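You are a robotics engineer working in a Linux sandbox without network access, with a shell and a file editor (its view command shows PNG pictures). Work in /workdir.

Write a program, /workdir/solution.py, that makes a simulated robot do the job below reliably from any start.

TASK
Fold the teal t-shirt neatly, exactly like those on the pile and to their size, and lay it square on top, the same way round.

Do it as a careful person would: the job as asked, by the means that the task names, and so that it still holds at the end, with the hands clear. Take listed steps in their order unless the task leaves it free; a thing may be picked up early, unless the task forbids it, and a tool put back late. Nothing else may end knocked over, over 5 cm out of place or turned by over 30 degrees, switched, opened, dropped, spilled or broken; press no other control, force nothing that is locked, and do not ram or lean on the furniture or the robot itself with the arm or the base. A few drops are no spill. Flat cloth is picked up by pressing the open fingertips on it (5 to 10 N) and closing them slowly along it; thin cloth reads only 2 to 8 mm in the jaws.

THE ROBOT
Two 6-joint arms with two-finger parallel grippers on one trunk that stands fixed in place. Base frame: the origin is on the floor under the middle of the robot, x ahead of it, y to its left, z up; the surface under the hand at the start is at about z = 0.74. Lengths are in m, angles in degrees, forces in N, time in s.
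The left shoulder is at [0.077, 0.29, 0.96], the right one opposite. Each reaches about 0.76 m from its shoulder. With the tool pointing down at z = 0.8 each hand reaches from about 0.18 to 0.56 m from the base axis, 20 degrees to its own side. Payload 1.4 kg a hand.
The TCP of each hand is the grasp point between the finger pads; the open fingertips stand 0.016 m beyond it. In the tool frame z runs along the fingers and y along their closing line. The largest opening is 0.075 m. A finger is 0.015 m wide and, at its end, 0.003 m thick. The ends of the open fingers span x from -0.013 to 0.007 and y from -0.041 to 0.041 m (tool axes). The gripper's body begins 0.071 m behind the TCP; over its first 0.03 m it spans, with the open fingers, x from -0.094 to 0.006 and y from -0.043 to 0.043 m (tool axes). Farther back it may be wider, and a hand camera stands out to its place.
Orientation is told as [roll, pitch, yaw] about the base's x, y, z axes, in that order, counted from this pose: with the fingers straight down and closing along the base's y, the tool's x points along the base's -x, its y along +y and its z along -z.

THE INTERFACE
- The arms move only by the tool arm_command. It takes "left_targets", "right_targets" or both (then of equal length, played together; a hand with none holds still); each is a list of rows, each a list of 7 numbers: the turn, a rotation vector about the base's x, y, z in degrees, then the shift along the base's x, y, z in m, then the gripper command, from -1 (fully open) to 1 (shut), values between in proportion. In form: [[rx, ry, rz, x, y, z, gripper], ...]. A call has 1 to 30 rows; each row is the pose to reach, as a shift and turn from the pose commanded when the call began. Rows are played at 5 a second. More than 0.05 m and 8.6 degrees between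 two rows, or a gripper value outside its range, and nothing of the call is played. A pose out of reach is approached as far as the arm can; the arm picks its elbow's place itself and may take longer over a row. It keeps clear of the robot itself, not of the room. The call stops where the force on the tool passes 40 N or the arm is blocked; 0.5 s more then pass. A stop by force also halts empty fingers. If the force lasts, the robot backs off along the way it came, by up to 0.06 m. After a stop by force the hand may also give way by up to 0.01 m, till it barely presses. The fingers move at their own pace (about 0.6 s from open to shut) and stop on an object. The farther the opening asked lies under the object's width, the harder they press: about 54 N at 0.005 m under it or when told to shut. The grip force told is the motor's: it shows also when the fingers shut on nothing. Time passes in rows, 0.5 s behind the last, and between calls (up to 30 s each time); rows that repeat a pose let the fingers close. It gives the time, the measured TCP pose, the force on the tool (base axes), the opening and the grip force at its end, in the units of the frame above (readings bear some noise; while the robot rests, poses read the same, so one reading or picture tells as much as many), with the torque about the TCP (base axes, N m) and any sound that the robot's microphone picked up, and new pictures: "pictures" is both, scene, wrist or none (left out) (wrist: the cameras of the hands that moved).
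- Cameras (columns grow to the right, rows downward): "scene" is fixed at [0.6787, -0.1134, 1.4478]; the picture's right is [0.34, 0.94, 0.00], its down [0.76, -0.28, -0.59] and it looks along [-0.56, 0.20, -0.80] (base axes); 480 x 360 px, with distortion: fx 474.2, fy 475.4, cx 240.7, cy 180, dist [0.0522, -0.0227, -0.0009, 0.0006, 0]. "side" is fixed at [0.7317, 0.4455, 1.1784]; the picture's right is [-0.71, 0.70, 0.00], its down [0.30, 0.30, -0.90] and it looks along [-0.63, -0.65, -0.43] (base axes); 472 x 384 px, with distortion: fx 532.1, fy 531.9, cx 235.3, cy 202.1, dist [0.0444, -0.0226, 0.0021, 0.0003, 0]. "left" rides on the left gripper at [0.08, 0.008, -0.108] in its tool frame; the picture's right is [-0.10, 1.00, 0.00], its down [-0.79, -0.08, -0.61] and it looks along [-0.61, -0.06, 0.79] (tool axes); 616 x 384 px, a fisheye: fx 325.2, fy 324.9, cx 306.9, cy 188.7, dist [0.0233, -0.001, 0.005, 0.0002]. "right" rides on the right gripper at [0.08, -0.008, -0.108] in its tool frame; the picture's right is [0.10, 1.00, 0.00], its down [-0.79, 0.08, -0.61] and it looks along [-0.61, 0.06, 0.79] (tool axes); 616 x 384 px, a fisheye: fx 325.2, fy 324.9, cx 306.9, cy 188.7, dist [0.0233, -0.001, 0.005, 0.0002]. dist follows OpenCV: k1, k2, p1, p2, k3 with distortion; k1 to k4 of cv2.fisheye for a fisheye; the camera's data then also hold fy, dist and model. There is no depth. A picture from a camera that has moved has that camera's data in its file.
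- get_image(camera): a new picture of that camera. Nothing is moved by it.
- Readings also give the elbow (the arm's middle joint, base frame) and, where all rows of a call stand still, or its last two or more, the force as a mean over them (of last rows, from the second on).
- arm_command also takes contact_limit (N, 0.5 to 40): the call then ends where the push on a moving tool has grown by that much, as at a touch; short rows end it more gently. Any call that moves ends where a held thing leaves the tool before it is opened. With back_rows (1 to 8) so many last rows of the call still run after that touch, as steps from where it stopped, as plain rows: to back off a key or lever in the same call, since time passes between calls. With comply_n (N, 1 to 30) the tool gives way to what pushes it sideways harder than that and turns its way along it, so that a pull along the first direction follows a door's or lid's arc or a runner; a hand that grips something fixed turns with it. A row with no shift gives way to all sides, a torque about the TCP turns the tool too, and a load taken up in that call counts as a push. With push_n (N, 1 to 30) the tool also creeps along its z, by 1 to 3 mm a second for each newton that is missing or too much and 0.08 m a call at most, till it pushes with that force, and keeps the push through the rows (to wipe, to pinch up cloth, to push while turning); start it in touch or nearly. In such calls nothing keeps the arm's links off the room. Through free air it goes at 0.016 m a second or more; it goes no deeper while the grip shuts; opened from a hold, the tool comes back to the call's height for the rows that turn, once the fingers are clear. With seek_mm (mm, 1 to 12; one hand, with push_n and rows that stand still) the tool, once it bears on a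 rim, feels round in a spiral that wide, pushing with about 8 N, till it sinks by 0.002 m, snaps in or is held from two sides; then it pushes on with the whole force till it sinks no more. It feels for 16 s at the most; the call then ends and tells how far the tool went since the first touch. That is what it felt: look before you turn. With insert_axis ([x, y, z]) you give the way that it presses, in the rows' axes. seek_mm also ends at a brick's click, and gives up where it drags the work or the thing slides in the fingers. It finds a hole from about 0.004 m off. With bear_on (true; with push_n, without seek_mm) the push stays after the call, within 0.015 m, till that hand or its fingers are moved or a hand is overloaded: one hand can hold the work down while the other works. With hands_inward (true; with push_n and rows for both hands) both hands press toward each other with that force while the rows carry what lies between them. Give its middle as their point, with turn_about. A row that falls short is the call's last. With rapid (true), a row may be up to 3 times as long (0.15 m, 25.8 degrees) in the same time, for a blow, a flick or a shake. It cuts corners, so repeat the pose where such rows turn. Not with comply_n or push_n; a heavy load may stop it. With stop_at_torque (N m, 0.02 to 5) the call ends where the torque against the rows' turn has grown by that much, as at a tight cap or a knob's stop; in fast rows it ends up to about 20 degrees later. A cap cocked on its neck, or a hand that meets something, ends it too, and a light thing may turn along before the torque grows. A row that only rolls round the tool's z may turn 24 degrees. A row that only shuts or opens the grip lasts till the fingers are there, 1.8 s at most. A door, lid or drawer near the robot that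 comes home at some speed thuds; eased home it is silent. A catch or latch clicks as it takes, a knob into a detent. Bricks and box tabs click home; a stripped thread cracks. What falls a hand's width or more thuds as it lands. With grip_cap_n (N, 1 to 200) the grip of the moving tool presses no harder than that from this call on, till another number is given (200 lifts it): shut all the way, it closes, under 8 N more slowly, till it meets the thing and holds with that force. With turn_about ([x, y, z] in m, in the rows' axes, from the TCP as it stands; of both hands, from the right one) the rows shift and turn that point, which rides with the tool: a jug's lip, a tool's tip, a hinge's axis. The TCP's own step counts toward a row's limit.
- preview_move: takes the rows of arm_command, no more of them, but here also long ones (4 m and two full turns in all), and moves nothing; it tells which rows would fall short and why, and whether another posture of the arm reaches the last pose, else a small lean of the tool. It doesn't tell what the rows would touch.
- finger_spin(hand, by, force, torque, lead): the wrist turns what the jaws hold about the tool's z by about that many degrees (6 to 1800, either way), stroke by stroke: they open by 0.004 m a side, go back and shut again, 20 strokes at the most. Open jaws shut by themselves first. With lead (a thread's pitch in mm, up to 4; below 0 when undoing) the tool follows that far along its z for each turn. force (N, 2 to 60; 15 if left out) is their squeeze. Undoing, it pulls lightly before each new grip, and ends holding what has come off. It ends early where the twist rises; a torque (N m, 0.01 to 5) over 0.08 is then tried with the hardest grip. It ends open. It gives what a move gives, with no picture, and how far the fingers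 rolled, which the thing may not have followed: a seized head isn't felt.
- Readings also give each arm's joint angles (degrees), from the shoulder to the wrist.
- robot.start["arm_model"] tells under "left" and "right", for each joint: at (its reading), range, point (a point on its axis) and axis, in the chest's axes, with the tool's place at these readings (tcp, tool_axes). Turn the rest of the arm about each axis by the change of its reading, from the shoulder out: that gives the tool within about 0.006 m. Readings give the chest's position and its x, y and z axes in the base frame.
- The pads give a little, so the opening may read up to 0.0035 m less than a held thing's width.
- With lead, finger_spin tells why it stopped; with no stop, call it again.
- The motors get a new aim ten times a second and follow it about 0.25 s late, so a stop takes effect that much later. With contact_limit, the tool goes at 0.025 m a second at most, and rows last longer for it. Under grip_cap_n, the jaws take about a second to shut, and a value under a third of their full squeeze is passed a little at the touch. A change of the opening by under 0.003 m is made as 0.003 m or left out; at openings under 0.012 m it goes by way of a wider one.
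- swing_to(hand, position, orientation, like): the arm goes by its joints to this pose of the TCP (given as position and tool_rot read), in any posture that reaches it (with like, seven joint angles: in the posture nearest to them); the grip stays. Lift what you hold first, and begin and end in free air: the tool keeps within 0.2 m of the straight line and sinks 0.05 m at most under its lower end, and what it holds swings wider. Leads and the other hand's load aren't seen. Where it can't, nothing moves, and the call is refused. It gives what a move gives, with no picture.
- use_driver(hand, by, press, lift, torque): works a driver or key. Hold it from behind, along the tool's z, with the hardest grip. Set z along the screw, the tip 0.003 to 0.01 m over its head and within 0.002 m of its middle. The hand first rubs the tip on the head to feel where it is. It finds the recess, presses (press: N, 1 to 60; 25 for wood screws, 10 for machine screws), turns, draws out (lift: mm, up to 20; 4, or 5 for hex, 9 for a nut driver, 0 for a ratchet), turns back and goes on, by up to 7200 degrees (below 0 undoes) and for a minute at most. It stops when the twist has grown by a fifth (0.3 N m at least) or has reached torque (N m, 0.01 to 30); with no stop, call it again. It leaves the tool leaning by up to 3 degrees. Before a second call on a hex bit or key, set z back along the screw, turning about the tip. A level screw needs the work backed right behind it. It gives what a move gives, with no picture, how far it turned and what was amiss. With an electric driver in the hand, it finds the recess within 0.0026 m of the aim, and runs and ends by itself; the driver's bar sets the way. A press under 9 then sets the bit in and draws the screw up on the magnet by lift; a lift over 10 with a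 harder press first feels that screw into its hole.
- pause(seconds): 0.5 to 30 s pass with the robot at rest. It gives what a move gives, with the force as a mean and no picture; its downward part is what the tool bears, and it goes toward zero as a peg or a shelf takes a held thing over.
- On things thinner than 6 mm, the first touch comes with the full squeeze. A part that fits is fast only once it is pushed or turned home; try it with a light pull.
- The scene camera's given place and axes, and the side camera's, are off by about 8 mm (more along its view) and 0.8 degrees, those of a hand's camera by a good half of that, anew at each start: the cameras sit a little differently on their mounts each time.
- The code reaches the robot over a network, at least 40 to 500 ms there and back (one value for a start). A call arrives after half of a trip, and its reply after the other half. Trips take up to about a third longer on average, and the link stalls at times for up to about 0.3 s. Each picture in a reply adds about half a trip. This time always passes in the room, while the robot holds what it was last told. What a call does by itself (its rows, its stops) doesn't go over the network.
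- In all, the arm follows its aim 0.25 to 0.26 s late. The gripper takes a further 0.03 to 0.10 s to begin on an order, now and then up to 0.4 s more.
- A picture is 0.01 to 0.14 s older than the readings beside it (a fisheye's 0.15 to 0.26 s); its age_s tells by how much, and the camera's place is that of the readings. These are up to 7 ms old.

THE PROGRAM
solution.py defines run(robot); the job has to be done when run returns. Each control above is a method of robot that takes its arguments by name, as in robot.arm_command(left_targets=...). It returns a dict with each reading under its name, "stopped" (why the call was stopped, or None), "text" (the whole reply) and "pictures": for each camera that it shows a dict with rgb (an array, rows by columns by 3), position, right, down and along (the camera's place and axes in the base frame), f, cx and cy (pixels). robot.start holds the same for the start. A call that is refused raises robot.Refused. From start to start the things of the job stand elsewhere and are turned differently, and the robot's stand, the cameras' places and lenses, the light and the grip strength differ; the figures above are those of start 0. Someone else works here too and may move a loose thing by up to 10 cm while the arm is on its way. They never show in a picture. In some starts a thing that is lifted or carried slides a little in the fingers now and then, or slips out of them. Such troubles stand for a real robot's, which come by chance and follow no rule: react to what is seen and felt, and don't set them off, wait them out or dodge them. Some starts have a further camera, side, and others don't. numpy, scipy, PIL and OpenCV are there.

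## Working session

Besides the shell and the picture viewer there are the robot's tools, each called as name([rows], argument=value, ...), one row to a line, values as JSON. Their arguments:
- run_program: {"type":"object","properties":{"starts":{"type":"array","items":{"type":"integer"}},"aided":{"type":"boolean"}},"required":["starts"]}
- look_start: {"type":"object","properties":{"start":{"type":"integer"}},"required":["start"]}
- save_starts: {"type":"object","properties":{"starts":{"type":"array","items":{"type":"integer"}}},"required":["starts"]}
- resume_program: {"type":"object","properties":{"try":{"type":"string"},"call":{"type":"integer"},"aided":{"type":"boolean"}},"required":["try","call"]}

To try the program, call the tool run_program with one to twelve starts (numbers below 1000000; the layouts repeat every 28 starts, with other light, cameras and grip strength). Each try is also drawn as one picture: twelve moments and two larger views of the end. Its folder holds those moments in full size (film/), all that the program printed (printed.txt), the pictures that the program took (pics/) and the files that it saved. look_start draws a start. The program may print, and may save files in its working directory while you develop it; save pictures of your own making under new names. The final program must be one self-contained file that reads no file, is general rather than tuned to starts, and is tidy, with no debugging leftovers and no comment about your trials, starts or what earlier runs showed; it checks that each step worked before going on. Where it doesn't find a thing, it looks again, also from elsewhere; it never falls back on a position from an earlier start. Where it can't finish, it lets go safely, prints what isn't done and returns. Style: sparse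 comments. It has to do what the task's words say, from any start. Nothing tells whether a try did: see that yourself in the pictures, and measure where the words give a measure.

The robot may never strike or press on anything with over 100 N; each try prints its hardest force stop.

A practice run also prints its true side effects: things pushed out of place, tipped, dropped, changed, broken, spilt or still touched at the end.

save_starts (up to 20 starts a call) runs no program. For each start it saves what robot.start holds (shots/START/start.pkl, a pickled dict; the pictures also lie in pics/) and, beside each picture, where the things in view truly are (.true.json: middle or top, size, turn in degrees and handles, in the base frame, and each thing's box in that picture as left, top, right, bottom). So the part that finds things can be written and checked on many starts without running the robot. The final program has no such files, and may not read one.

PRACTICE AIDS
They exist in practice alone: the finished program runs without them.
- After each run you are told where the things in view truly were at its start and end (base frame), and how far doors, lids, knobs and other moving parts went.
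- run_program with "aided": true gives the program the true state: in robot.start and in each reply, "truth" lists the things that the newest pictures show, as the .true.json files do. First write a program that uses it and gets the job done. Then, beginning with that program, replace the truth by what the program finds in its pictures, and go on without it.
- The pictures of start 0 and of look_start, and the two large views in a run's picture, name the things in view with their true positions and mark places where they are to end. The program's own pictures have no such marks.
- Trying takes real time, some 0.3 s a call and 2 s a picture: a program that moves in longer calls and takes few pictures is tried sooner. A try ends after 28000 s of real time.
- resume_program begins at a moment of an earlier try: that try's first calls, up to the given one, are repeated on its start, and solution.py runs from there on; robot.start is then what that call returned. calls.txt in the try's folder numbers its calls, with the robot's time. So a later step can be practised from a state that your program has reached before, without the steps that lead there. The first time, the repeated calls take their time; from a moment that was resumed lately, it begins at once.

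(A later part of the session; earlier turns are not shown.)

```bash
cd /workdir/dev; cat motion.py; cat tips2.py; cat tips3.py
```

```text
# ---------------------------------------------------------------- motion

class Aim:
    """Where the middle between the fingertips is to be, with the opening and the downward press."""

    # Balls round the camera and the gripper's corners: place from the fingertips, radius.
    BULGES = np.array([[.08, 0, -.124, .035]] + [[x, y, -.087, .012] for x in (-.094, .006) for y in (-.043, .043)])

    WRIST = np.array([[0, 0, -back, .045] for back in (.05, .08, .12, .16, .2)])
    STAND = np.array([0.17, 0.86])  # x and z of the front edge of the robot's own stand

    def __init__(self, tip, axes, opening=FULL_OPENING, press=0.0):
        self.tip, self.axes, self.opening, self.press = np.asarray(tip, float), axes, opening, press

    @property
    def tcp(self):
        return self.tip - TIP * self.axes[:, 2]

    @property
    def underside(self):
        return self.tip[2] + (self.BULGES[:, :3] @ self.axes[2] - self.BULGES[:, 3]).min()

    @property
    def clears_stand(self):
        balls = np.vstack([self.BULGES, self.WRIST])
        beyond = np.maximum((self.tip + balls[:, :3] @ self.axes.T)[:, ::2] - self.STAND, 0)
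        return (np.linalg.norm(beyond, axis=1) > balls[:, 3]).all()

    def but(self, shift=0.0, **changes):
        aim = Aim(**{**vars(self), **changes})
        aim.tip = aim.tip + shift
        return aim

    def tilted(self, axis, degrees):
        return self.but(axes=turn(np.radians(degrees) * axis) @ self.axes)

    def rows_to(self, other, pace):
        return max(np.linalg.norm(other.tcp - self.tcp) / pace,
                   np.degrees(np.linalg.norm(turn_vector(other.axes @ self.axes.T))) / max(7.5, 150 * pace) + abs(other.press - self.press) / 3.5)

    def toward(self, other, t):
        axes = turn(t * turn_vector(other.axes @ self.axes.T)) @ self.axes
        return Aim(self.tip + t * (other.tip - self.tip), axes,
                   self.opening + t * (other.opening - self.opening), self.press + t * (other.press - self.press))


class Robot:
    """Moves the hands to true poses and keeps track of what they were last told."""

    LEEWAY = sorted(((lean, spin) for lean in range(0, 67, 3) for spin in range(-45, 46, 15)),
                    key=lambda pair: pair[0] + abs(pair[1]))

    def __init__(self, robot):
        self.robot, self.reply = robot, robot.start
        self.arms = {hand: Arm(robot.start, hand) for hand in HANDS}
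        self.told = {hand: arm.joints(robot.start) for hand, arm in self.arms.items()}
        self.aims = {hand: self.pose(hand, self.told[hand]) for hand in HANDS}

    def pose(self, hand, q, opening=FULL_OPENING):
        position, axes = self.arms[hand].true_pose(q)
        return Aim(position + TIP * axes[:, 2], axes, opening)

    def where(self, hand):
        return self.pose(hand, self.arms[hand].joints(self.reply), self.opening(hand))

    def opening(self, hand):
        return self.reply[hand + "_gripper_width"]

    def holds(self, hand):
        return self.opening(hand) > 0.001

    def refresh(self, hand, q=None):
        """Renews the hand's aim from joint angles that stand for its command."""
        self.told[hand] = self.told[hand] if q is None else q
        self.aims[hand] = self.pose(hand, self.told[hand], self.aims[hand].opening)

    def reaches(self, hand, aim, floor=TABLE):
        return aim.underside > floor and self.arms[hand].reaches(aim.tcp, aim.axes)

    def stretched(self, hand, aim, floor=TABLE):
        """The aim, leaned away from the shoulder and spun no more than it takes to reach it; None if in vain."""
        hinge = np.cross(aim.tip - self.arms[hand].points[0], UP)
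        for lean, spin in self.LEEWAY:
            trial = aim.tilted(aim.axes[:, 2], spin).tilted(hinge / np.linalg.norm(hinge), lean)
            if self.reaches(hand, trial, floor):
                return trial
        return None

    def near(self, hand, aim):
        """A pose in free air that the hand reaches, as like the aim as can be."""
        rest = resting(hand).but(opening=aim.opening)
        return next(filter(None, (self.stretched(hand, aim.toward(rest, t)) for t in (0, 0.15, 0.3, 0.6))), rest)

    def steps(self, legs, pace):
        """Cuts legs, each {hand: aim} with an optional least number of rows, into rows of {hand: (joint angles, aim)}."""
        hands = [hand for hand in HANDS if any(hand in leg for leg in legs)]
        rows = [{hand: (self.told[hand], self.aims[hand]) for hand in hands}]
        for leg in legs:
            ends = {hand: (aim, leg.get(hand, aim)) for hand, (_, aim) in rows[-1].items()}
            count = int(np.ceil(max(leg.get("rows", 1), *(a.rows_to(b, pace) for a, b in ends.values()))))
            for i in range(1, count + 1):
                rows.append({})
                for hand, (start, goal) in ends.items():
                    arm, aim = self.arms[hand], start.toward(goal, i / count)
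                    q, miss, _ = arm.solve(aim.tcp, aim.axes, rows[-2][hand][0])
                    rows[-1][hand] = q - aim.press * arm.forward(q)[2][2] / JOINT_STIFFNESS, aim
                    if i == count and miss > 0.02:
                        raise Unfinished(f"the {hand} hand cannot reach {goal.tip.round(2)}")
        return rows

    def targets(self, rows):
        targets = {}
        for hand in rows[0]:
            origin, axes, _ = self.arms[hand].forward(self.told[hand])
            targets[hand + "_targets"] = lines = []
            for q, aim in (row[hand] for row in rows):
                position, facing, _ = self.arms[hand].forward(q)
                grip = np.clip(1 - 2 * aim.opening / FULL_OPENING, -1, 1)
                lines.append([*np.degrees(turn_vector(facing @ axes.T)).tolist(), *(position - origin).tolist(), float(grip)])
        return targets

    def play(self, rows, **options):
        """Plays the rows after the first, splitting any that are too long; False if the robot stopped or fell short."""
        queue, rows = rows[:0:-1], rows[:1]
        while queue:
            last, row = rows[-1], queue[-1]
            if all(self.arms[hand].one_row(last[hand][0], row[hand][0]) for hand in row):
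                rows.append(queue.pop())
            else:
                queue.append({h: ((last[h][0] + row[h][0]) / 2, last[h][1].toward(row[h][1], 0.5)) for h in row})
        for part in np.array_split(rows[1:], (len(rows) + 28) // 30):
            self.reply = self.robot.arm_command(**self.targets(part), **options)
            failed = self.reply["stopped"] or "out of reach" in self.reply["text"]
            for hand in part[-1]:
                self.told[hand], self.aims[hand] = part[-1][hand]
                if failed:
                    self.refresh(hand, self.arms[hand].joints(self.reply))
            if failed:
                return False
        return True

    def move(self, *legs, pace=0.04, **options):
        return self.play(self.steps(legs, pace), **options)

    def travel(self, aims):
        """Brings hands to their aims and any other that is open to rest; a hand in the other's way goes first."""
        first = min(HANDS, key=lambda hand: (hand in aims, SIDE[hand] * self.aims[hand].tip[1]))
        if first not in aims and self.aims[first].opening > 0.01 and np.linalg.norm(self.aims[first].tip - resting(first).tip) > 0.04:
            self.fly({first: resting(first)})
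        elif first in aims and SIDE[first] * self.aims[first].tip[1] < 0.03:
            self.fly({first: aims[first]})
        return self.fly(aims)

    def fly(self, aims):
        """Goes through free air by the joints, never below the straight way."""
        rows = [{hand: (self.told[hand], self.aims[hand]) for hand in aims}]
        goals = {hand: self.arms[hand].solve(aim.tcp, aim.axes)[0] for hand, aim in aims.items()}
        count = int(np.ceil(max(2, *(self.aims[hand].rows_to(aim, 0.04) for hand, aim in aims.items()),
                                *(np.abs(q - self.told[hand]).max() / 0.14 for hand, q in goals.items()))))
        for t in np.arange(1, count + 1) / count:
            rows.append({})
            for hand, aim in aims.items():
                q = self.told[hand] + t * (goals[hand] - self.told[hand])
                pose = self.pose(hand, q, aim.opening)
                pose.tip[2] = max(pose.tip[2], self.aims[hand].toward(aim, t).tip[2])
                rows[-1][hand] = self.arms[hand].solve(pose.tcp, pose.axes, q)[0], pose
        return self.play(rows)

    def views(self, *hands):
        """Lets the hands come to rest in free air and gives their pictures."""
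        self.move({**{hand: self.aims[hand] for hand in hands}, "rows": 2}, pictures="wrist")
        for hand in hands:
            if np.linalg.norm(self.where(hand).tip - self.aims[hand].tip) > 0.025:
                self.refresh(hand, self.arms[hand].joints(self.reply))
        return [View(self.reply, self.arms[hand]) for hand in hands]

    def release(self):
        """Lowers whatever the hands hold till it touches down, then opens and lifts them."""
        shut = {hand: aim.but(press=0) for hand, aim in self.aims.items() if aim.opening < 0.01}
        if any(self.holds(hand) for hand in shut):
            self.move({hand: self.near(hand, aim.but(min(TABLE + 0.04 - aim.tip[2], 0) * UP)) for hand, aim in shut.items()}, contact_limit=12)
        low = {hand: aim.but(opening=FULL_OPENING, press=0) for hand, aim in self.aims.items() if hand in shut or aim.tip[2] < TABLE + 0.07}
        if low:
            self.move({**low, "rows": 3}, {hand: self.near(hand, aim.but(0.1 * UP)) for hand, aim in low.items()})

    def look(self, aims):
        self.travel({hand: self.near(hand, aim) for hand, aim in aims.items()})
        return self.views(*aims)


def resting(hand):
    return Aim([0.32, SIDE[hand] * 0.3, 0.97], TOOL_DOWN)
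import sys,pickle,glob,cv2,numpy as np
exec(open('/workdir/solution.py').read())
np.set_printoptions(suppress=True,linewidth=200,precision=1)
def new(v):
    light = cv2.GaussianBlur(v.rgb.max(2).astype(np.float32), (0, 0), 0.7);out=[]
    for y in (-0.040, 0.040):
        tip = np.array([0.0045, y, TIP]);nom=v.pixels((tip - v.arm.mount[0]) @ v.arm.mount[1])
        column, row = nom.astype(int) - 40
        window, teal = (image[row:row + 90, column:column + 80] for image in (light, v.teal))
        dark = np.percentile(window, 5)
        behind = np.percentile(window[:30], 10)
        labels = cv2.connectedComponents((window < (dark + behind) / 2).astype(np.uint8))[1]
        rows, columns = np.nonzero(labels == np.bincount(labels[-1][labels[-1] > 0], minlength=2).argmax())
        out.append([columns[rows <= rows.min() + 2].mean() + column, rows.min() + row - 0.5]-nom if behind > 2 * dark and len(rows) and rows.min() > 3 else [np.nan]*2)
    return out
def old(v):
    out=[[np.nan]*2]*2
    for t,ray in v.fingertips(): out[int(t[1]>0)]=v.pixels(ray)-v.pixels((t - v.arm.mount[0]) @ v.arm.mount[1])
    return out
if __name__=='__main__':
  D=[]
  for d in sorted(glob.glob('/workdir/runs/0[3-6]*_start*/errors.pkl')):
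    d=d[:-11];L=pickle.load(open(d+'/log.pkl','rb'));R=[r for _,_,r in L if r.get('pictures')][:6]
    if 'arm_model' not in L[0][2] or any(h not in r['pictures'] for r in R for h in HANDS): continue
    key=tuple(L[0][2]['right_joint angles'])+(int(d.split('start')[1]),)
    if key[-1] in [k[0][-1] for k in D]: continue
    D.append((key,d,{k:v for k,v in L[0][2].items()},R))
  pickle.dump(D,open('/tmp/tips.pkl','wb'));print(len(D))
from tips2 import *
import warnings;warnings.simplefilter('ignore')
D=pickle.load(open('/tmp/tips.pkl','rb'));O,N=[],[]
for key,d,st,R in D:
    for h in HANDS:
        a=Arm(st,h);V=[View(r,a) for r in R];O.append([old(v) for v in V]);N.append([new(v) for v in V])
O,N=np.array(O),np.array(N);M=np.nanmedian(N,1,keepdims=True)
for X in(O,N):
    e=np.linalg.norm(X-M,axis=3);print('missing',np.isnan(e).mean().round(3),'bad>3px',(e>3).mean().round(3),'tips with n bad',np.bincount((e>3).sum(1).ravel()),'found',np.bincount((~np.isnan(e)).sum(1).ravel()),'bias',np.nanmedian(X-M,(0,1,2)))
print('dev from nominal',np.nanmean(M,(0,1)),np.nanstd(M,(0,1)),np.nanmax(np.linalg.norm(M,axis=3)))
e=np.linalg.norm(O-M,axis=3)
for i in np.nonzero(((e>3).sum(1)>=3).any(1))[0]: print(D[i//2][1].split('/')[-1],HANDS[i%2],e[i].T.round().tolist())
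```

```bash
cd /workdir/dev; cat survey.py; cat pile.py
```

```text
# ---------------------------------------------------------------- finding the shirt

# Hand poses for the calibration: x, y on the hand's side, z, lean, twist.
SURVEY = [(.27, .14, .98, 0, 0), (.30, .11, .86, 0, 10), (.40, .27, .90, 0, 0), (.53, .24, .90, 25, 0), (.27, .20, .90, 18, -15)]


def facing(hand, target, x, y, z, lean, twist):
    """A pose on the hand's own side from which its camera faces a point."""
    tip = np.array([x, SIDE[hand] * y, z])
    out = tip - [0.06, SIDE[hand] * 0.3, z]
    bearing = np.arctan2(out[1], out[0])
    heading = np.arctan2(*(target[:2] - tip[:2])[::-1]) + SIDE[hand] * np.radians(twist)
    heading = bearing + np.clip(wrap(heading - bearing), -1.9, 1.9)
    return Aim(tip, turn(heading * UP) @ TOOL_DOWN).tilted(np.cross(out, UP) / np.linalg.norm(out), lean)


def survey(robot):
    """Finds the flat shirt and calibrates both arms on its outline; gives its frame and the views."""
    views = [View(robot.reply, arm) for arm in robot.arms.values()]
    for y in (0.14, 0.3, 0.2, None):
        shirt, score = Cover(views, CLOTH).find(PATTERN, np.arange(-180, 180, 6))
        if score > 0.5:
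            for pose in SURVEY:
                views += robot.look({hand: facing(hand, shirt.at(0.2, 0), *pose) for hand in HANDS})
            shirt = calibrate(robot.arms, views, shirt)
            for hand in HANDS:
                robot.refresh(hand)
            if shirt:
                return shirt, views
        if y:
            views = robot.look({hand: Aim([0.28, SIDE[hand] * y, 1.0], TOOL_DOWN) for hand in HANDS})
    raise Unfinished("no flat teal t-shirt was found")


def flat():
    return PATTERN


def one_side(low, high):
    return np.vstack([[0, low], [SHOULDER, high], PATTERN[7:]])


def both_sides(start, low, high, collar):
    return np.vstack([[start, low], [SHOULDER, high], PATTERN[7:12] + [0, collar], [SHOULDER, -high], [start, -low]])


# The stages of the fold: outline, its sizes and their slack, the height of the rim.
STAGES = {"flat": (flat, (), (), CLOTH),
          "one side": (one_side, (.093, .093), (.005, .005), CLOTH + .002),
          "strip": (both_sides, (0, .093, .093, 0), (.003, .005, .005, .003), CLOTH + .006),
          "packet": (both_sides, (.22, .09, .09, 0), (.005, .004, .003, .002), CLOTH + .014)}


class Shirt:
    """The shirt as it lies: its stage, the frame of its flat pattern and its outline in that frame."""

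    def __init__(self, stage, frame, sizes=()):
        self.stage, self.frame, self.sizes = stage, frame, sizes
        self.shape, self.level = STAGES[stage][0](*sizes), STAGES[stage][3]
        self.outline = frame.world(self.shape)
        self.centre = (self.shape[0, 0] + NECK) / 2
        self.middle = frame.at(self.centre, 0)

    def placed(self, middle, angle):
        return Shirt(self.stage, Frame(*middle[:2], angle).moved(-self.centre, 0), self.sizes)

    def lies_like(self, other, play):
        return abs(wrap(self.frame.angle - other.frame.angle)) < play and np.linalg.norm(self.middle - other.middle) < 0.05

    def still_there(self, views):
        """False if bare table shows where the shirt should lie."""
        cover = Cover(views, CLOTH)
        bare = (cover.cloth[covered(cover.grid, self.outline, -0.015)] < -0.5).sum() * cover.STEP ** 2
        note("still", round(bare * 1e4, 1))  # dev
        return bare < 0.001

    def face_up(self, views):
        grid = self.frame.grid(self.centre + np.arange(-0.07, 0.07, 0.002), np.arange(-0.06, 0.06, 0.002), TABLE + 0.025)
        ink = max(print_on(view, grid).mean() for view in views)
        note("ink", round(ink, 3))  # dev
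        return ink > 0.03


def recognise(views, pile, angle):
    """The stage that fits the views best, and the area that does not fit it."""
    hidden, found = pile.shadow(views), []
    for stage, (outline, sizes, slack, level) in STAGES.items():
        cover = Cover(views, level, hidden)
        frame, score = cover.find(outline(*sizes), np.degrees(angle) + np.arange(-40, 41, 4))
        fit = score > 0.3 and fit_shape(rims(views, level, hidden), outline, frame, sizes, slack, level - CLOTH)
        if fit:
            shirt = Shirt(stage, *fit)
            found.append((shirt, cover.misfit(shirt.outline)))
    note("stages", [(s.stage, round(m * 1e4)) for s, m in found])  # dev
    return min(found, key=lambda pair: pair[1], default=(None, np.inf))


def overview(robot, point):
    frame = Frame(*point[:2], 0)
    return robot.look({hand: Aim(frame.at(0, side * 0.19, 0.97), frame.tool(-80 * side)) for hand, side in SIDE.items()})


def locate(robot, pile, expected):
    """Looks at the shirt where it should be, then again over where it is."""
    for ahead in (-0.03, -0.03, -0.12, 0.06, -0.03):
        close = expected.stage == "packet" and ahead == -0.03
        views = views_over(robot, expected.middle + 0.03 * UP) if close else overview(robot, expected.middle + [ahead, 0, 0])
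        shirt, misfit = recognise(views, pile, expected.frame.angle)
        if shirt and misfit < 0.006 and np.linalg.norm(shirt.middle - expected.middle) < 0.13 and (close or shirt.stage != "packet"):
            picture(views, shirt, expected.frame)  # dev
            shirt.turned = shirt.stage == "packet" and shirt.face_up(views)
            return shirt
        expected = shirt or expected
    raise Unfinished("the shirt does not lie as any stage of the fold should")


# ---------------------------------------------------------------- the pile and the table

class Pile:
    """The pile's top shirt: a frame at the middle of its lower fold that points to the collar, its size and height."""

    def __init__(self, frame, size, top, views):
        self.frame, self.size, self.top = frame, size, top
        self.length, self.width = (size + FOLDED) / 2  # the usual size steadies the measured one
        self.ink = ink_map(views, frame, size, top, -0.005)
        self.middle = frame.at(size[0] / 2, 0, top)
        self.outline = frame.world(box(*size))

    def shadow(self, views):
        """The outline of the table's part that the pile hides from these views."""
        corners = [self.outline] + [v.position[:2] + (self.outline - v.position[:2]) * (v.position[2] - TABLE)
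                                    / max(v.position[2] - self.top, 0.05) for v in views]
        return cv2.convexHull(np.vstack(corners).astype(np.float32), clockwise=True)[:, 0].astype(float)

    def overhang(self, views, z, side):
        """How far the cloth on a level stands out over one side of the pile's collar end."""
        points, way = rims(views, z)
        u, v = (self.frame.local(points) * [1 / self.size[0], side] - [0, self.size[1] / 2]).T
        beside = (u > 0.6) & (u < 1) & (np.abs(v) < 0.05) & (side * way @ self.frame.axes[:, 1] > 0.03)
        return np.percentile(v[beside], 80) if beside.sum() > 5 else 0.0

    def find_print(self, views, z):
        """How like the pile's print that on a level over it is, up to 1, and the frame that it gives."""
        found = []
        for angle in np.radians(np.arange(-24, 25, 2)):
            frame = self.frame.moved(self.size[0] / 2, 0, angle).moved(-self.size[0] / 2, 0)
            scores = cv2.matchTemplate(ink_map(views, frame, self.size, z, 0.055), self.ink, cv2.TM_CCOEFF_NORMED)
            shift = np.array(np.unravel_index(scores.argmax(), scores.shape)) * 0.002 - 0.06
            found.append((scores.max(), frame.moved(*shift)))
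        return max(found, key=lambda pair: pair[0])


def side_of(point):
    return "left" if point[1] > 0 else "right"


def print_on(view, points):
    """Where white print shows among points on teal cloth."""
    red, cloth = view.sample(view.rgb[..., 0], points), view.sample(view.teal, points) > 0.5
    if not cloth.any():
        return cloth
    return (red > 2 * np.median(red[cloth]) + 15) & (view.sample(view.warmth, points) < 0.7 * view.wood_warmth)


def ink_map(views, frame, size, z, margin):
    grid = frame.grid(np.arange(-margin, size[0] + margin, 0.002), np.arange(-size[1] / 2 - margin, size[1] / 2 + margin, 0.002), z)
    return cv2.GaussianBlur(np.mean([print_on(view, grid) for view in views], 0).astype(np.float32), (0, 0), 1.5)


def views_over(robot, middle, hand=None):
    """Two views down on a place, from either side of it."""
    hand = hand or side_of(middle)
    out = middle - robot.arms[hand].points[0]
    frame = Frame(*middle[:2], np.arctan2(out[1], out[0]))
    return [robot.look({hand: Aim(frame.at(0, s * 0.02, middle[2] + 0.19), frame.tool(-90 * s, -8))})[0]
            for s in (SIDE[hand], -SIDE[hand])]


def level_of(views, middle):
    """The height at which two views of a place agree best."""
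    span = np.arange(-0.07, 0.07, 0.002)

    def likeness(z):
        a, b = (v.sample(v.grey, Frame(*middle[:2], 0).grid(span, span, z)) for v in views)
        both = (a > 0) & (b > 0)
        return np.corrcoef(a[both], b[both])[0, 1] if both.mean() > 0.2 else -1

    return max(np.arange(TABLE + 0.01, TABLE + 0.16, 0.002), key=likeness)


def measure_pile(views, middle, shirt):
    """The pile from two views down on it; None if it does not show."""
    top = level_of(views, middle)
    frame, score = Cover(views, top - 0.01, shirt).find(box(*FOLDED), np.arange(-90, 90, 4))
    fit = fit_shape(rims(views, top - 0.006), box, frame, FOLDED, (0.003, 0.003), top_only=True)
    note("pile", score, top, fit and fit[1])  # dev
    if score < 0.5 or fit is None:
        return None
    frame, size = fit
    u, v = np.arange(0.015, size[0] - 0.015, 0.002), np.arange(-0.07, 0.07, 0.002)
    ink = sum(print_on(view, frame.grid(u, v, top)) for view in views).sum(1)
    if ink @ (u - size[0] / 2) > 0:  # the print lies below the collar, toward the fold
        frame = frame.moved(size[0], 0, np.pi)
    return Pile(frame, size, top, views)


def find_pile(robot, views, shirt):
    """Looks for the pile beside the shirt's outline, from farther out each time."""
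    for y, yaw in ((0.36, 10), (0.5, 35), (0.2, 0)):
        views += robot.look({hand: Aim([0.28, SIDE[hand] * y, 1.0], orientation(0, 0, SIDE[hand] * yaw)) for hand in HANDS})
        frame, score = Cover(views, TABLE + 0.04, shirt).find(box(*FOLDED), np.arange(-90, 90, 10))
        middle = frame.at(FOLDED[0] / 2, 0, TABLE + 0.06)
        pile = score > 0.35 and measure_pile(views_over(robot, middle), middle, shirt)
        if pile:
            return pile
    raise Unfinished("the pile was not found")


class Table:
    """How far each place lies inside the table's top."""

    STEP = 0.005

    def __init__(self, views, shirt):
        grid, votes = table_grid(self.STEP, TABLE), 0
        for view in views:
            warm = view.warmth > 0.6 * view.wood_warmth
            kind = np.where(view.teal, 1, np.where(warm, 1, -1) * (view.grey > 70))
            votes = votes + view.sample(kind, grid) / np.linalg.norm(grid - view.position, axis=2) ** 3
        top = cv2.morphologyEx(np.uint8((votes > 0) | covered(grid, shirt)), cv2.MORPH_CLOSE, np.ones((5, 5), np.uint8))
        self.corner, self.depths = grid[0, 0, :2], self.STEP * cv2.distanceTransform(top, cv2.DIST_L2, 3)

    def depth(self, points):
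        cells = np.clip(np.round((points - self.corner) / self.STEP).astype(int), 0, np.array(self.depths.shape) - 1)
        return self.depths[cells[..., 0], cells[..., 1]]
```

```bash
cd /workdir/dev; cat job.py
```

```text
# ---------------------------------------------------------------- making room

CUFF = np.array([0.325, 0.218])  # where the inner finger presses to pinch a sleeve
HAND_ROOM = box(0.40, 0.52)
NEAREST_PINCH = 0.27  # nearer than this the hands meet the robot's own stand


def strain(robot, table, pile, places, angle, slack=0.0):
    """How far the arms must stretch to fold a shirt with its hem at each place; infinite without room for it."""
    def at(points):
        return places[:, None] + Frame(0, 0, angle).world(points)

    border = np.vstack([np.linspace(a, b, 12) for a, b in zip(HAND_ROOM, np.roll(HAND_ROOM, -1, 0))])
    beside = np.abs(pile.frame.local(at(border)) - [pile.size[0] / 2, 0]) - pile.size / 2
    room = ((np.linalg.norm(np.maximum(beside, 0), axis=2).min(1) > 0.03 - slack)
            & (table.depth(at(PATTERN)).min(1) > 0.025 - slack)
            & (at([[0.04, 0.075], [0.04, -0.075]])[..., 0].min(1) > NEAREST_PINCH + 0.012 - slack))
    cost = 0.01 * angle ** 2
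    for hand, side in SIDE.items():
        spots = at(np.array([CUFF, [CUFF[0], -0.02], [0.37, 0.075]]) * [1, side])
        cost = cost + (np.maximum(np.linalg.norm(spots - robot.arms[hand].points[0, :2], axis=2) - 0.47, 0) ** 2).sum(1)
    return np.where(room, cost, np.inf)


def best_place(robot, table, pile, shirt):
    """A frame with room to fold in, within easy reach and not far from the shirt."""
    places = Frame(0, 0, 0).grid(np.arange(0.2, 0.42, 0.005), np.arange(-0.25, 0.25, 0.01), 0)[..., :2].reshape(-1, 2)
    best = np.inf, None
    for angle in np.radians(np.arange(-20, 21, 2)):
        way = places + Frame(0, 0, angle).world([0.22, 0]) - shirt.frame.world([0.22, 0])
        costs = (strain(robot, table, pile, places, angle) + 0.12 * np.linalg.norm(way, axis=1)
                 + 0.04 * abs(wrap(angle - shirt.frame.angle)))
        if costs.min() < best[0]:
            best = costs.min(), Frame(*places[costs.argmin()], angle)
    if best[1] is None:
        raise Unfinished("there is no room to fold the shirt")
    return best


def touching(robot, hand, frame, u, v, yaw=0, least=0):
    """A pose with both fingertips on the cloth that leans no more than it takes to get there; None if out of reach."""
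    poses = (Aim(frame.at(u, v, TABLE + 0.001 + 0.005 * np.sin(np.radians(lean))), frame.tool(yaw, lean))
             for lean in range(least, 43, 3))
    return next((aim for aim in poses if robot.reaches(hand, aim)), None)


def each(aims, shift=0.0, rows=1, **changes):
    return {**{hand: aim.but(shift, **changes) for hand, aim in aims.items()}, "rows": rows}


def hovering(robot, aims):
    return {hand: robot.near(hand, aim.but(0.07 * UP)) for hand, aim in aims.items()}


def approach(robot, shirt, aims):
    """Brings the hands over their aims; False if the shirt is no longer under them."""
    return robot.travel(hovering(robot, aims)) and shirt.still_there(robot.views(*aims))


def handholds(robot, shirt, goal):
    """Spots for the left and right hand from which the shirt is drawn to the goal with the least cloth pushed ahead."""
    cloth = Frame(0, 0, 0).grid(np.arange(0.01, 0.44, 0.02), np.arange(-0.25, 0.26, 0.02), 0)
    cloth = cloth[covered(cloth, shirt.shape)][:, :2]
    way = shirt.frame.local(goal.world(cloth)) - cloth
    way /= np.linalg.norm(way, axis=1)[:, None] + 1e-9
    friction = np.r_[way.mean(0), (cloth[:, 0] * way[:, 1] - cloth[:, 1] * way[:, 0]).mean()]

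    def pushed(pair):
        (a, b), (c, d) = pair
        pulls = (np.linalg.pinv([[1, 0, 1, 0], [0, 1, 0, 1], [-b, a, -d, c]]) @ friction).reshape(2, 2)
        sizes = np.linalg.norm(pulls, axis=1) + 1e-9
        ahead = pair + np.arange(0, 0.5, 0.01)[:, None, None] * pulls / sizes[:, None]
        return sizes @ (covered(ahead, shirt.shape).sum(0) + 5)

    @functools.cache
    def poses(hand, u, v):
        return [f.at(u, v)[0] > NEAREST_PINCH and touching(robot, hand, f, u, v) for f in (shirt.frame, goal)]

    pairs = [np.array([[a, 0.11], [b, -0.11]]) for a, b in itertools.product((0.04, 0.08, 0.14, 0.22, 0.29, 0.36), repeat=2)]
    for pair in sorted(pairs, key=pushed):
        start, end = (dict(zip(HANDS, aims)) for aims in zip(*(poses(hand, *spot) for hand, spot in zip(HANDS, pair))))
        if all([*start.values(), *end.values()]):
            return pair, start, end
    raise Unfinished("the shirt lies out of reach")


def slide(robot, shirt, goal):
    """Presses the shirt with both open hands and slides it to a frame; False if it was no longer under them."""
    spots, start, end = handholds(robot, shirt, goal)
    note("slide", spots.ravel(), (shirt.frame.local(goal.origin) * 1e3).round(), np.degrees(goal.angle - shirt.frame.angle).round())  # dev
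    apart = (spots - spots.mean(0)) / np.linalg.norm(spots[0] - spots[1])
    taut = {hand: end[hand].but(goal.axes[:, :2] @ (0.008 * out)) for hand, out in zip(HANDS, apart)}
    if not approach(robot, shirt, start):
        return False
    robot.move(each(start, 0.007 * UP, 2), each(start, rows=2, press=5), {},
               each(taut, rows=int(shirt.frame.gap(goal, spots) / 0.015) + 2, press=5), {})
    now = {hand: robot.aims[hand].but(press=0) for hand in HANDS}
    robot.move(each(now, 0.005 * UP, 2), each(now, 0.08 * UP))
    return True


# ---------------------------------------------------------------- folding

def pinch(robot, shirt, aims, outward, span, force=6):
    """Presses one finger of each hand on its aim and draws the other up to it from outward; False if any holds nothing."""
    wide = {hand: aim.but(outward[hand] * span / 2, opening=span) for hand, aim in aims.items()}
    shut = {hand: aim.but(outward[hand] * 0.002, opening=0) for hand, aim in aims.items()}
    if not approach(robot, shirt, wide):
        return False
    done = robot.move(each(wide, 0.006 * UP, 3), each(wide, rows=2, press=force), {}, each(shut, rows=4, press=force), {"rows": 2})
    if done and all(robot.holds(hand) for hand in aims):
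        return True
    robot.move(each(wide, rows=3), each(wide, 0.08 * UP))
    return False


def swing(robot, starts, ends, height, rows, fullness):
    """Carries the pinches over in an arc."""
    legs = []
    for t in np.linspace(0, 1, rows + 1)[1:]:
        k = (t + (1 - np.cos(t * np.pi)) / 2) / 2
        legs.append({})
        for hand, start in starts.items():
            aim = start.toward(ends[hand], k).but(opening=0)
            rise = (ends[hand].tip[2] - start.tip[2]) * (min(1, 3.5 * t) - k)
            legs[-1][hand] = aim.but(UP * (rise + height * abs(np.sin(t * np.pi)) ** fullness))
    return robot.move(*legs, pace=0.048)


def let_go(robot, onward, sweep, opening, lift=0.08):
    """Opens the pinches and strokes their tufts flat with the trailing finger."""
    aims = {hand: robot.aims[hand].but(opening=opening, press=0) for hand in onward}
    for shift, up, rows in ((opening / 2 - 0.002, 0, 2), (sweep, 0, 3), (sweep - 0.01, lift, 3)):
        yield {**{hand: aim.but(onward[hand] * shift + up * UP) for hand, aim in aims.items()}, "rows": rows}


def fold_side(robot, shirt, pile, hand):
    """Takes a sleeve by its cuff and lays that side of the shirt over the back."""
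    side, frame = SIDE[hand], shirt.frame
    outward = side * frame.axes[:, 1]
    start = touching(robot, hand, frame, CUFF[0], side * CUFF[1])
    if start is None:
        raise Unfinished(f"the {hand} hand cannot reach the sleeve")
    crease, height = pile.width / 2 + 0.007, 0.018 if shirt.stage == "flat" else 0.032
    end = start.but(tip=frame.at(CUFF[0] + 0.008, side * (2 * crease - CUFF[1]), TABLE + height))
    for sweep in (0.045, 0.03, 0.01):
        farthest = robot.stretched(hand, end.but(-outward * sweep))
        if farthest:
            break
    else:
        raise Unfinished(f"the {hand} hand cannot reach across the shirt")
    note("side", hand, sweep, farthest.axes[2, 2].round(2))  # dev
    if pinch(robot, shirt, {hand: start}, {hand: outward}, 0.044):
        swing(robot, {hand: start}, {hand: end.but(axes=farthest.axes)}, 0.035, 10, 0.6)
        if robot.opening(hand) < 0.00175:  # so thin a pinch holds only the cuff's edge and leaves the sleeve longer
            slack = min(0.02, sweep - 0.01)
            note("THIN", hand)  # dev
            robot.move({hand: robot.aims[hand].but(-outward * slack), "rows": 2})
            sweep -= slack
        robot.move(*let_go(robot, {hand: -outward}, sweep, 0.02))


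def fold_hem(robot, shirt, pile):
    """Takes the hem in both hands and lays it on the shoulders."""
    frame, (hem, low, high, _) = shirt.frame, shirt.sizes
    onward, bite = frame.axes[:, 0], 0.04
    crease = NECK - pile.length - 0.005
    starts, ends = {}, {}
    for hand, side in SIDE.items():
        starts[hand] = touching(robot, hand, frame, hem + bite, side * (low - 0.018), -90 * side, 33)
        if starts[hand] is None:
            raise Unfinished(f"the {hand} hand cannot reach the hem")
        ends[hand] = starts[hand].but(tip=frame.at(2 * crease - hem - bite - 0.036, side * (high - 0.02), TABLE + 0.027))
        tilts = (ends[hand].tilted(-frame.axes[:, 1], tilt) for tilt in range(0, 50, 3))
        ends[hand] = next((aim for aim in tilts if robot.reaches(hand, aim.but(0.04 * onward))), None)
        if ends[hand] is None:
            raise Unfinished(f"the {hand} hand cannot reach the shoulders")
    if pinch(robot, shirt, starts, dict.fromkeys(HANDS, -onward), bite + 0.014, 5):
        swing(robot, starts, ends, 0.12, 14, 0.7)
        robot.move(*let_go(robot, dict.fromkeys(HANDS, onward), 0.04, 0.03))
        return Shirt("packet", frame, (crease, low, high, 0))
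    return shirt


# ---------------------------------------------------------------- onto the pile

# Ways of the held edge: distance toward the collar, height and the tool's tilt.
FLIP_LIFT = ((.04, .03, 10), (.01, .13, 5))
FLIP_DRAPE = ((.24, .235, 5), (.23, .19, 10), (.19, .12, 20), (.13, .06, 20), (.07, .035, 20), (.025, .02, 15))
CARRY_LIFT = ((.04, .03, 35), (.05, .10, 60), (.07, .2, 65), (.09, .29, 65))
CARRY_DRAPE = ((.28, .24, 60), (.265, .19, 60), (.205, .11, 55), (.13, .06, 45), (.07, .035, 40), (.025, .02, 35))
CARRY_LEAVE = ((.01, .02, 35), (-.015, .02, 35), (-.005, .12, 25))
NEAREST_TIP = 0.2


def shove_path(robot, shirt, hand, goal):
    """Poses of the open hand on the packet's middle on its way to a goal; None if out of reach."""
    way, spin = goal.middle - shirt.middle, goal.frame.angle - shirt.frame.angle
    frames = [shirt.placed(shirt.middle + t * way, shirt.frame.angle + t * spin).frame for t in np.linspace(0, 1, 7)]
    best = np.inf, None
    for yaw in range(-180, 180, 15):
        ends = [touching(robot, hand, frame, shirt.centre, 0, yaw) for frame in frames[::6]]
        path = [None] if None in ends else [touching(robot, hand, frame, shirt.centre, 0, yaw) for frame in frames]
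        if None not in path:
            rolls = np.array([robot.arms[hand].solve(aim.tcp, aim.axes)[0][5] for aim in path])
            if np.abs(np.diff(rolls)).max() < 1.5:
                best = min(best, (max(aim.axes[2, 2] for aim in path) + 0.1 * np.abs(rolls).max(), path), key=lambda pair: pair[0])
    return best[1]


def shove(robot, shirt, hand, goal):
    """Presses the packet with one open hand and slides and turns it toward a goal; gives it as it should then lie."""
    spin = wrap(goal.frame.angle - shirt.frame.angle)
    spins = sorted((spin, spin - 2 * np.pi * np.sign(spin)), key=abs)[:1 + (abs(spin) > 2.5)]
    easy = np.array([0.37, 0.01 * SIDE[hand], TABLE])
    halts = [(goal.middle, angle) for angle in spins] + [(easy, angle) for angle in spins + [spin / 2, 0]]
    for middle, angle in halts:
        goal = shirt.placed(middle, shirt.frame.angle + angle)
        path = shove_path(robot, shirt, hand, goal)
        if path:
            break
    else:
        raise Unfinished("the folded shirt lies out of reach")
    note("shove", (middle * 1e3).round(), np.degrees(angle).round(), [int(np.degrees(np.arccos(min(1, -a.axes[2, 2])))) for a in path])  # dev
    path = [aim.but(0.008 * UP, press=3) for aim in path]
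    if not approach(robot, shirt, {hand: path[0].but(press=0)}):
        return shirt
    robot.move({hand: path[0].but(0.02 * UP, press=0), "rows": 2}, {hand: path[0], "rows": 3}, {},
               *[{hand: aim} for aim in path[1:]], {}, pace=0.02)
    now = robot.aims[hand].but(press=0)
    robot.move({hand: now.but(0.01 * UP), "rows": 2}, {hand: robot.near(hand, now.but(0.09 * UP))})
    return goal


def take_edge(robot, shirt, frames, yaws, span, least, slant):
    """Grips the packet's edge at frames that point into it; False if a hand holds nothing."""
    behind, wide, shut = {}, {}, {}
    for hand, frame in frames.items():
        onward, across = frame.axes[:, 0], frame.axes[:, 1]
        for tilt, lean in itertools.product(range(slant, -1, -5), range(least, 43, 3)):
            closing = turn(-np.radians(tilt) * across) @ onward
            bite = 0.85 * span * closing @ onward
            tool = Aim(frame.at(0, 0, CLOTH + 0.005 * np.sin(np.radians(lean))), frame.tool(yaws[hand], lean)).tilted(-across, tilt)
            if robot.reaches(hand, tool) and robot.reaches(hand, tool.but(onward * bite)):
                break
        else:
            raise OutOfReach(f"the {hand} hand cannot reach the folded edge")
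        wide[hand], shut[hand] = tool.but(closing * span / 2 - 0.003 * onward, opening=span), tool.but(onward * bite, opening=0)
        behind[hand] = wide[hand].but(-0.012 * onward)
        note("pick", hand, tilt, lean)  # dev
    if not approach(robot, shirt, behind):
        return False
    done = robot.move(each(behind, 0.008 * UP, 3), each(behind, rows=2, press=3), each(wide, rows=2, press=3), {},
                      each(shut, rows=5, press=3), {"rows": 2})
    if done and all(robot.holds(hand) for hand in frames):
        return True
    robot.move(each(wide, rows=3), each(behind, 0.1 * UP))
    return False


def trailing(robot, hand, frame, yaw, lean, u, z, wanted, floor=TABLE, spare=0.0):
    """A pose over a frame's axis that the hand reaches, tilted along that axis as near to the wanted angle as can be."""
    choices = sorted(itertools.product(range(-60, 71, 5), range(-40, 41, 5), (0, 0.01, 0.02, 0.03)),
                     key=lambda c: abs(c[0] - wanted) + 2 * abs(c[1]) + 2000 * c[2])
    back = spare * (UP / 2 - frame.axes[:, 0])
    for tilt, more, rise in choices:
        aim = Aim(frame.at(u, 0, z + rise), frame.tool(yaw, lean + more), 0).tilted(-frame.axes[:, 1], tilt)
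        if all(pose.clears_stand and robot.reaches(hand, pose, floor) for pose in (aim, aim.but(back))):
            return aim
    raise OutOfReach(f"the {hand} hand cannot reach {frame.at(u, 0, z).round(2)}")


def convey(robot, hands, *legs, pace=0.04):
    """Moves with the cloth in hand; where that fails it puts the cloth down and gives False."""
    if robot.move(*legs, pace=pace) and all(robot.holds(hand) for hand in hands):
        return True
    robot.release()
    return False


def turn_over(robot, shirt, goal):
    """Lifts the packet by its far, folded edge with both hands and lays it on its other face."""
    crease, inset = shirt.sizes[0], shirt.sizes[1] - 0.03
    frames = {hand: shirt.frame.moved(crease, -side * inset) for hand, side in SIDE.items()}
    ends = {hand: goal.frame.moved(crease, side * inset) for hand, side in SIDE.items()}
    legs = [{hand: trailing(robot, hand, frames[hand], 90 * side, 33, u, TABLE + z, tilt) for hand, side in SIDE.items()}
            for u, z, tilt in FLIP_LIFT]
    legs += [{hand: trailing(robot, hand, ends[hand], -90 * side, 33, u, TABLE + z, tilt, spare=0.04 * (u < 0.05))
              for hand, side in SIDE.items()} for u, z, tilt in FLIP_DRAPE]
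    if not (take_edge(robot, shirt, frames, {hand: 90 * side for hand, side in SIDE.items()}, 0.06, 33, 10)
            and convey(robot, HANDS, *legs)):
        return shirt
    robot.move(*let_go(robot, dict.fromkeys(HANDS, -goal.frame.axes[:, 0]), 0.035, 0.035))
    return goal


def drift(robot, shirt, frame, watcher):
    """How far aside and askew of a frame the packet has come down, as the free hand's camera shows it."""
    views = views_over(robot, frame.at(0.16, 0, TABLE + 0.02), watcher)
    robot.fly({watcher: resting(watcher)})
    crease, pinched = shirt.sizes[0], frame.moved(-0.1, 0).world(box(0.15, 0.4))
    fit = fit_shape(rims(views, shirt.level, pinched), both_sides, frame.moved(-crease, 0), shirt.sizes,
                    (0.001, 0.004, 0.004, 0.003), shirt.level - CLOTH)
    if fit is None:
        return 0.0, 0.0
    SHOTS["reh"] = np.hstack([rect(v, frame, shirt.level + .01, -0.04, 0.27, 0.14, 0.001, [frame.local(fit[0].world(both_sides(*fit[1])))]) for v in views[:P.get("nr", 1)]])  # dev
    note("DRIFT", (frame.local(fit[0].at(crease, 0)) * 1e3).round(), np.degrees(fit[0].angle - frame.angle).round(1), (fit[1] * 1e3).round(), (np.array(shirt.sizes) * 1e3).round())  # dev
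    return frame.local(fit[0].at(crease, 0))[1], fit[0].angle - frame.angle


def carry(robot, shirt, pile, hand):
    """Lifts the packet by its folded edge and drapes it onto the pile, collar first; False if it did not get there."""
    crease, collar = shirt.sizes[0], shirt.sizes[3]
    yaw = 90 if pile.frame.local(robot.arms[hand].points[0])[1] < 0 else -90
    aside = -np.sign(yaw) * 0.008  # the fingers widen to one side of their tips
    place = shirt.frame.moved(crease, 0, collar / (NECK - crease))

    def legs(way, frame, level):
        frame = frame.moved(0, aside)
        nearest = (NEAREST_TIP - frame.origin[0]) / frame.axes[0, 0]
        return [{hand: trailing(robot, hand, frame, yaw, 0, max(u, nearest), level + z, tilt, level)} for u, z, tilt in way]

    def lay(frame, level):
        drape = legs(CARRY_DRAPE, frame, level)
        note("tilts", yaw, [int(np.degrees(np.arcsin(a[hand].axes[:, 2] @ frame.axes[:, 0])).round()) for a in drape])  # dev
        return (convey(robot, [hand], *legs(CARRY_LIFT, place, TABLE), {"rows": 2})
                and convey(robot, [hand], drape[0], {"rows": 8}, pace=0.025)
                and convey(robot, [hand], *drape[1:], pace=0.049))

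    if not (take_edge(robot, shirt, {hand: place.moved(0, aside)}, {hand: yaw}, 0.074, 0, 15) and lay(place, TABLE)):
        return False
    offset, skew = np.array(drift(robot, shirt, place, "left" if hand == "right" else "right")) * 0.85
    goal = pile.frame.moved((pile.size[0] - NECK + crease) / 2 - 0.003, -offset - 0.001, -skew - 0.016)
    goal = goal.moved(0, 0, np.radians(P.get("skew", 0)))  # dev
    if not lay(goal, pile.top):
        return False
    robot.move(*[each(leg, rows=3, opening=0.035) for leg in legs(CARRY_LEAVE, goal, pile.top)])
    return True


def pat(robot, pile, hand):
    """Presses the shirt flat on the pile with the open fingertips."""
    for u, v in itertools.product((0.77, 0.46, 0.14), (0.16, -0.16)):
        aim = robot.stretched(hand, Aim(pile.frame.at(*pile.size * [u, v], pile.top + 0.01), pile.frame.tool()))
        if aim:
            above = robot.near(hand, aim.but(0.055 * UP))
            if not robot.move({hand: above}, {hand: aim.but(0.025 * UP)}, {hand: aim.but(press=4), "rows": 4}, {"rows": 2},
                              {hand: aim.but(0.01 * UP), "rows": 3}, {hand: above}):
                robot.move({hand: above})


def stroke(robot, pile, hand, shift):
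    """Draws the collar end of the shirt on the pile sideways with the open fingertips."""
    way = shift + 0.014 * np.sign(shift)  # the arm and the cloth give this much first
    aim = robot.stretched(hand, Aim(pile.frame.at(0.7 * pile.size[0], -way / 2, pile.top + 0.01), pile.frame.tool()))
    if aim and robot.travel({hand: robot.near(hand, aim.but(0.06 * UP))}):
        end = aim.but(way * pile.frame.axes[:, 1])
        robot.move({hand: aim.but(0.025 * UP)}, {hand: aim.but(press=2), "rows": 4}, {"rows": 2},
                   {hand: end.but(press=2), "rows": 6}, {"rows": 2}, {hand: end.but(0.012 * UP), "rows": 3})
        robot.move({hand: robot.near(hand, robot.aims[hand].but(0.05 * UP, press=0))})


def square_up(robot, pile, hand):
    """Strokes the shirt into line; raises Unfinished unless its print then lies as the pile's own did, one shirt higher."""
    for strokes_left in (3, 2, 1, 0):
        views = views_over(robot, pile.middle + 0.02 * UP)
        top = level_of(views, pile.middle)
        likeness, frame = pile.find_print(views, top)
        looked(robot, pile, views, frame, likeness, top)  # dev
        if top < pile.top + 0.012 or likeness < 0.45:
            raise Unfinished("the shirt does not lie smooth on top of the pile")
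        limits = [side * (0.015 - pile.overhang(views, top - 0.012, side)) for side in (1, -1)]
        shift = np.median([-pile.frame.local(frame.at(pile.size[0], 0))[1], *limits])
        note("shift", round(shift * 1e3), np.round(limits, 3))  # dev
        if abs(shift) < 0.012 or not strokes_left:
            break
        stroke(robot, pile, hand, shift)
    off = frame.gap(pile.frame, box(*pile.size))
    ending(robot, pile, views)  # dev
    note("CHECK", round(likeness, 2), round(top - pile.top, 3), (pile.frame.local(frame.at(pile.size[0] / 2, 0)) * 1e3 - [pile.size[0] * 500, 0]).round(), np.degrees(frame.angle - pile.frame.angle).round(), round(off, 3))  # dev
    if off > 0.03:
        raise Unfinished(f"the shirt lies {off * 100:.0f} cm out of line with the pile")


def fold_and_stack(robot):
    frame, views = survey(robot)
    shirt = Shirt("flat", frame)
    pile = find_pile(robot, views, shirt.outline)
    table = Table(views, shirt.outline)
    hand, slides, awkward = side_of(pile.middle), 0, False
    side = SIDE[hand]
    front = next((x for x in np.arange(0.24, 0.3, 0.005) if table.depth(np.array([x, 0])) > 0), 0.24)
    note("front", front)  # dev
    for _ in range(18):
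        if _ == P.get("tries"): return  # dev
        shirt = locate(robot, pile, shirt)
        note("SHIRT", shirt.stage, (shirt.middle[:2] * 1e3).round(), np.degrees(shirt.frame.angle).round(1), (np.array(shirt.sizes) * 1e3).round())  # dev
        if shirt.stage == P.get("stop"):  # dev
            return  # dev
        if shirt.stage == "flat":
            least, goal = best_place(robot, table, pile, shirt)
            if slides < 3 and strain(robot, table, pile, shirt.frame.origin[None, :2], shirt.frame.angle, 0.012)[0] > least + 0.015:
                if slide(robot, shirt, goal):
                    shirt, slides = Shirt("flat", goal), slides + 1
            else:
                fold_side(robot, shirt, pile, "left")
        elif shirt.stage == "one side":
            fold_side(robot, shirt, pile, "right")
        elif shirt.stage == "strip":
            shirt = fold_hem(robot, shirt, pile)
        else:
            face_down = shirt.placed([front + 0.11, 0.02 * side], side * np.radians(170))
            face_up = shirt.placed([front + 0.16, 0.02 * side], -side * np.radians(32))
            goal, play = (face_up, 0.17) if shirt.turned else (face_down, 0.35)
            if awkward or not shirt.lies_like(goal, play):
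                shirt, awkward = shove(robot, shirt, side_of(shirt.middle), goal), False
                continue
            try:
                if not shirt.turned:
                    shirt = turn_over(robot, shirt, face_up)
                    continue
                pile = (measure_pile(views_over(robot, pile.middle), pile.middle, shirt.outline)
                        or find_pile(robot, [], shirt.outline))
                if carry(robot, shirt, pile, hand):
                    pat(robot, pile, hand)
                    return square_up(robot, pile, hand)
            except OutOfReach:
                note("AWKWARD")  # dev
                robot.release()
                awkward = True
    raise Unfinished("too many steps had to be repeated")


def run(robot):
    hands = Robot(robot)
    try:
        fold_and_stack(hands)
        print("The t-shirt lies folded on the pile.")
    except (Unfinished, robot.Refused) as trouble:
        print(f"The t-shirt is not folded and stacked as asked: {trouble}")
    try:
        hands.release()
        hands.travel({hand: resting(hand) for hand in HANDS})
    except (Unfinished, robot.Refused) as trouble:
        print(f"The hands are not back at rest: {trouble}")
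```

```bash
cd /workdir/dev; cat tips.py un.py meas.py ends.py final.py b.sh var.py; ls /workdir/runs | tail -14; cat /workdir/runs/063_start2079*/printed.txt
```

```text
import sys,pickle,glob,cv2,numpy as np
exec(open('/workdir/solution.py').read())
np.set_printoptions(suppress=True,linewidth=200,precision=1)
L=pickle.load(open(f'/workdir/runs/{sys.argv[1]}/log.pkl','rb'));arms={h:Arm(L[0][2],h) for h in HANDS}
R=[r for _,_,r in L if r.get('pictures')][:6];rows=[]
for h in HANDS:
    ims=[]
    for r in R:
        v=View(r,arms[h]);im=v.rgb[:,:,::-1].copy();f=v.fingertips()
        print(h,[(int(np.sign(t[1])),v.pixels(ray).round(1).tolist()) for t,ray in f])
        for t,ray in f: cv2.circle(im,np.int32(v.pixels(ray).round()),4,(0,0,255),1)
        ims.append(im[110:260,170:460])
    rows.append(np.hstack(ims));print('nominal',[v.pixels((np.array([.0045,y,TIP])-arms[h].mount[0])@arms[h].mount[1]) for y in(-.04,.04)])
cv2.imwrite('/tmp/g.png',np.vstack(rows))
import sys,numpy as np
for l in sys.stdin:
    a=[float(x) for x in l.split()]
    if not a: continue
    n,m,k,p,y=int(a[0]),np.array(a[1:3]),np.array(a[3:5]),np.array(a[5:7]),np.radians(a[7]+90)
    R=np.array([[np.cos(y),np.sin(y)],[-np.sin(y),np.cos(y)]]);m,k=R@(m-p),R@(k-p)
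    print(n,'middle',m.round(),'neck',k.round(),'heading %.0f'%np.degrees(np.arctan2(*(k-m)[::-1])))
import sys,glob,numpy as np,cv2
src=open('ends.py').read();exec(src[:src.index('ims=[]')])
def mask(im):
    b,g,r=np.moveaxis(cv2.GaussianBlur(im.astype(np.float32),(0,0),1),2,0);m=np.uint8((g-r>.16*(g+r)+3)&(g>.85*b))
    m=cv2.morphologyEx(m,cv2.MORPH_OPEN,np.ones((3,3)))
    c=max(cv2.findContours(m,cv2.RETR_EXTERNAL,cv2.CHAIN_APPROX_NONE)[0],key=cv2.contourArea)[:,0]
    out=cv2.dilate(np.uint8(im.max(2)==0),np.ones((7,7)))
    e=[]
    for ax,s in((1,-1),(1,1),(0,-1),(0,1)):
        k=(s*c[:,ax]).argmax();e.append(s*c[k,ax])
    return np.array(e,float)
print('start  overhang over the pile: collar fold left right | size diff: length width (mm)')
for d in sorted(glob.glob(f'/workdir/runs/{R}_start*'),key=lambda d:int(d.split('start')[1])):
    n=int(d.split('start')[1]);pl=PL[n%28];F=pick(d)
    D=np.array([mask(rect(a,pl,.813))-mask(rect(b,pl,.793)) for b,a in((F[-5],F[-2]),(F[-4],F[-1]))]);m=D.mean(0)
    print(n,m.round(),'|',round(m[0]+m[1]),round(m[2]+m[3]),'  views',D[0],D[1])
import sys,glob,json,re,os,cv2,numpy as np
R=sys.argv[1];PL={int(a):(float(b),float(c),float(d)) for a,b,c,d in re.findall(r'(\d+)\(([^,]+),([^,]+),([^)]+)\)',open('piles.txt').read())}
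def rect(f,pl,z):
    c=json.load(open(f[:-3]+'json'));im=cv2.imread(f);a=np.radians(pl[2]+90)
    u,v=np.meshgrid(np.arange(.16,-.16,-.001),np.arange(.14,-.14,-.001),indexing='ij')
    P=np.dstack([pl[0]+u*np.cos(a)-v*np.sin(a),pl[1]+u*np.sin(a)+v*np.cos(a),u*0+z])-c['position']
    L=P@np.array([c['right'],c['down'],c['along']]).T;r=np.linalg.norm(L[...,:2],axis=2);t=np.arctan2(r,L[...,2])
    k=t*np.polyval(np.r_[c['dist'][::-1],1],t*t)/r
    return cv2.remap(im,np.float32(L[...,0]*k*c['f']+c['cx']),np.float32(L[...,1]*k*c['fy']+c['cy']),cv2.INTER_LINEAR)
def pick(d):
    F=sorted(glob.glob(d+'/pics/*_right.png'));k=int(sorted(glob.glob(d+'/pics/*_left.png'))[-1].split('/')[-1][:3])
    return [f for f in F if int(f.split('/')[-1][:3])<k]+F[-2:]
def outline(im):
    b,g,r=np.moveaxis(cv2.GaussianBlur(im.astype(np.float32),(0,0),1),2,0);m=np.uint8((g-r>.16*(g+r)+3)&(g>.85*b))
    m=cv2.morphologyEx(m,cv2.MORPH_OPEN,np.ones((3,3)))
    return cv2.convexHull(max(cv2.findContours(m,cv2.RETR_EXTERNAL,cv2.CHAIN_APPROX_NONE)[0],key=cv2.contourArea))
ims=[]
for d in sorted(glob.glob(f'/workdir/runs/{R}_start*'),key=lambda d:int(d.split('start')[1])):
    n=int(d.split('start')[1]);pl=PL[n%28];F=pick(d);row=[]
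    for b,a in((F[-5],F[-2]),(F[-4],F[-1])):
        A=rect(a,pl,.813);cv2.polylines(A,[outline(rect(b,pl,.793))],True,(0,0,255),1);row.append(A)
    im=np.hstack(row);cv2.putText(im,str(n),(3,18),0,.7,(0,0,255),2);ims.append(im)
while len(ims)%4: ims.append(ims[0]*0)
cv2.imwrite('/tmp/g.png',np.vstack([np.hstack(ims[i:i+4]) for i in range(0,len(ims),4)]))
import re,subprocess
src=''.join(open('/workdir/dev/'+n).read() for n in ('core.py','motion.py','pile.py','survey.py','job.py'))
src=''.join(l for l in src.splitlines(True) if not l.rstrip().endswith('# dev'))
assert 'P.get' not in src and 'note(' not in src
compile(src,'s','exec');open('/workdir/solution.py','w').write(src)
print(len(src.splitlines()),'lines; longest',max(map(len,src.splitlines())))
for n in re.findall(r'^\s*(?:def|class) (\w+)',src,re.M)+re.findall(r'^\s*([A-Z_]+) =',src,re.M):
    if len(re.findall(r'\b'+n+r'\b',src))<2: print('unused',n)
cd /workdir/dev; python3 mk.py core.py motion.py pile.py survey.py job.py devlog.py hooks.py var.py
VARIANTS={None:{'nv':1,'show':('strip','packet'),'stop':'packet','tries':7}}
062_start2075
063_start2076
063_start2077
063_start2078
063_start2079
063_start2080
063_start2081
063_start2082
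063_start2083
063_start2084
063_start2085
063_start2086
063_start2087
064_start2079
The t-shirt is not folded and stacked as asked: too many steps had to be repeated
```

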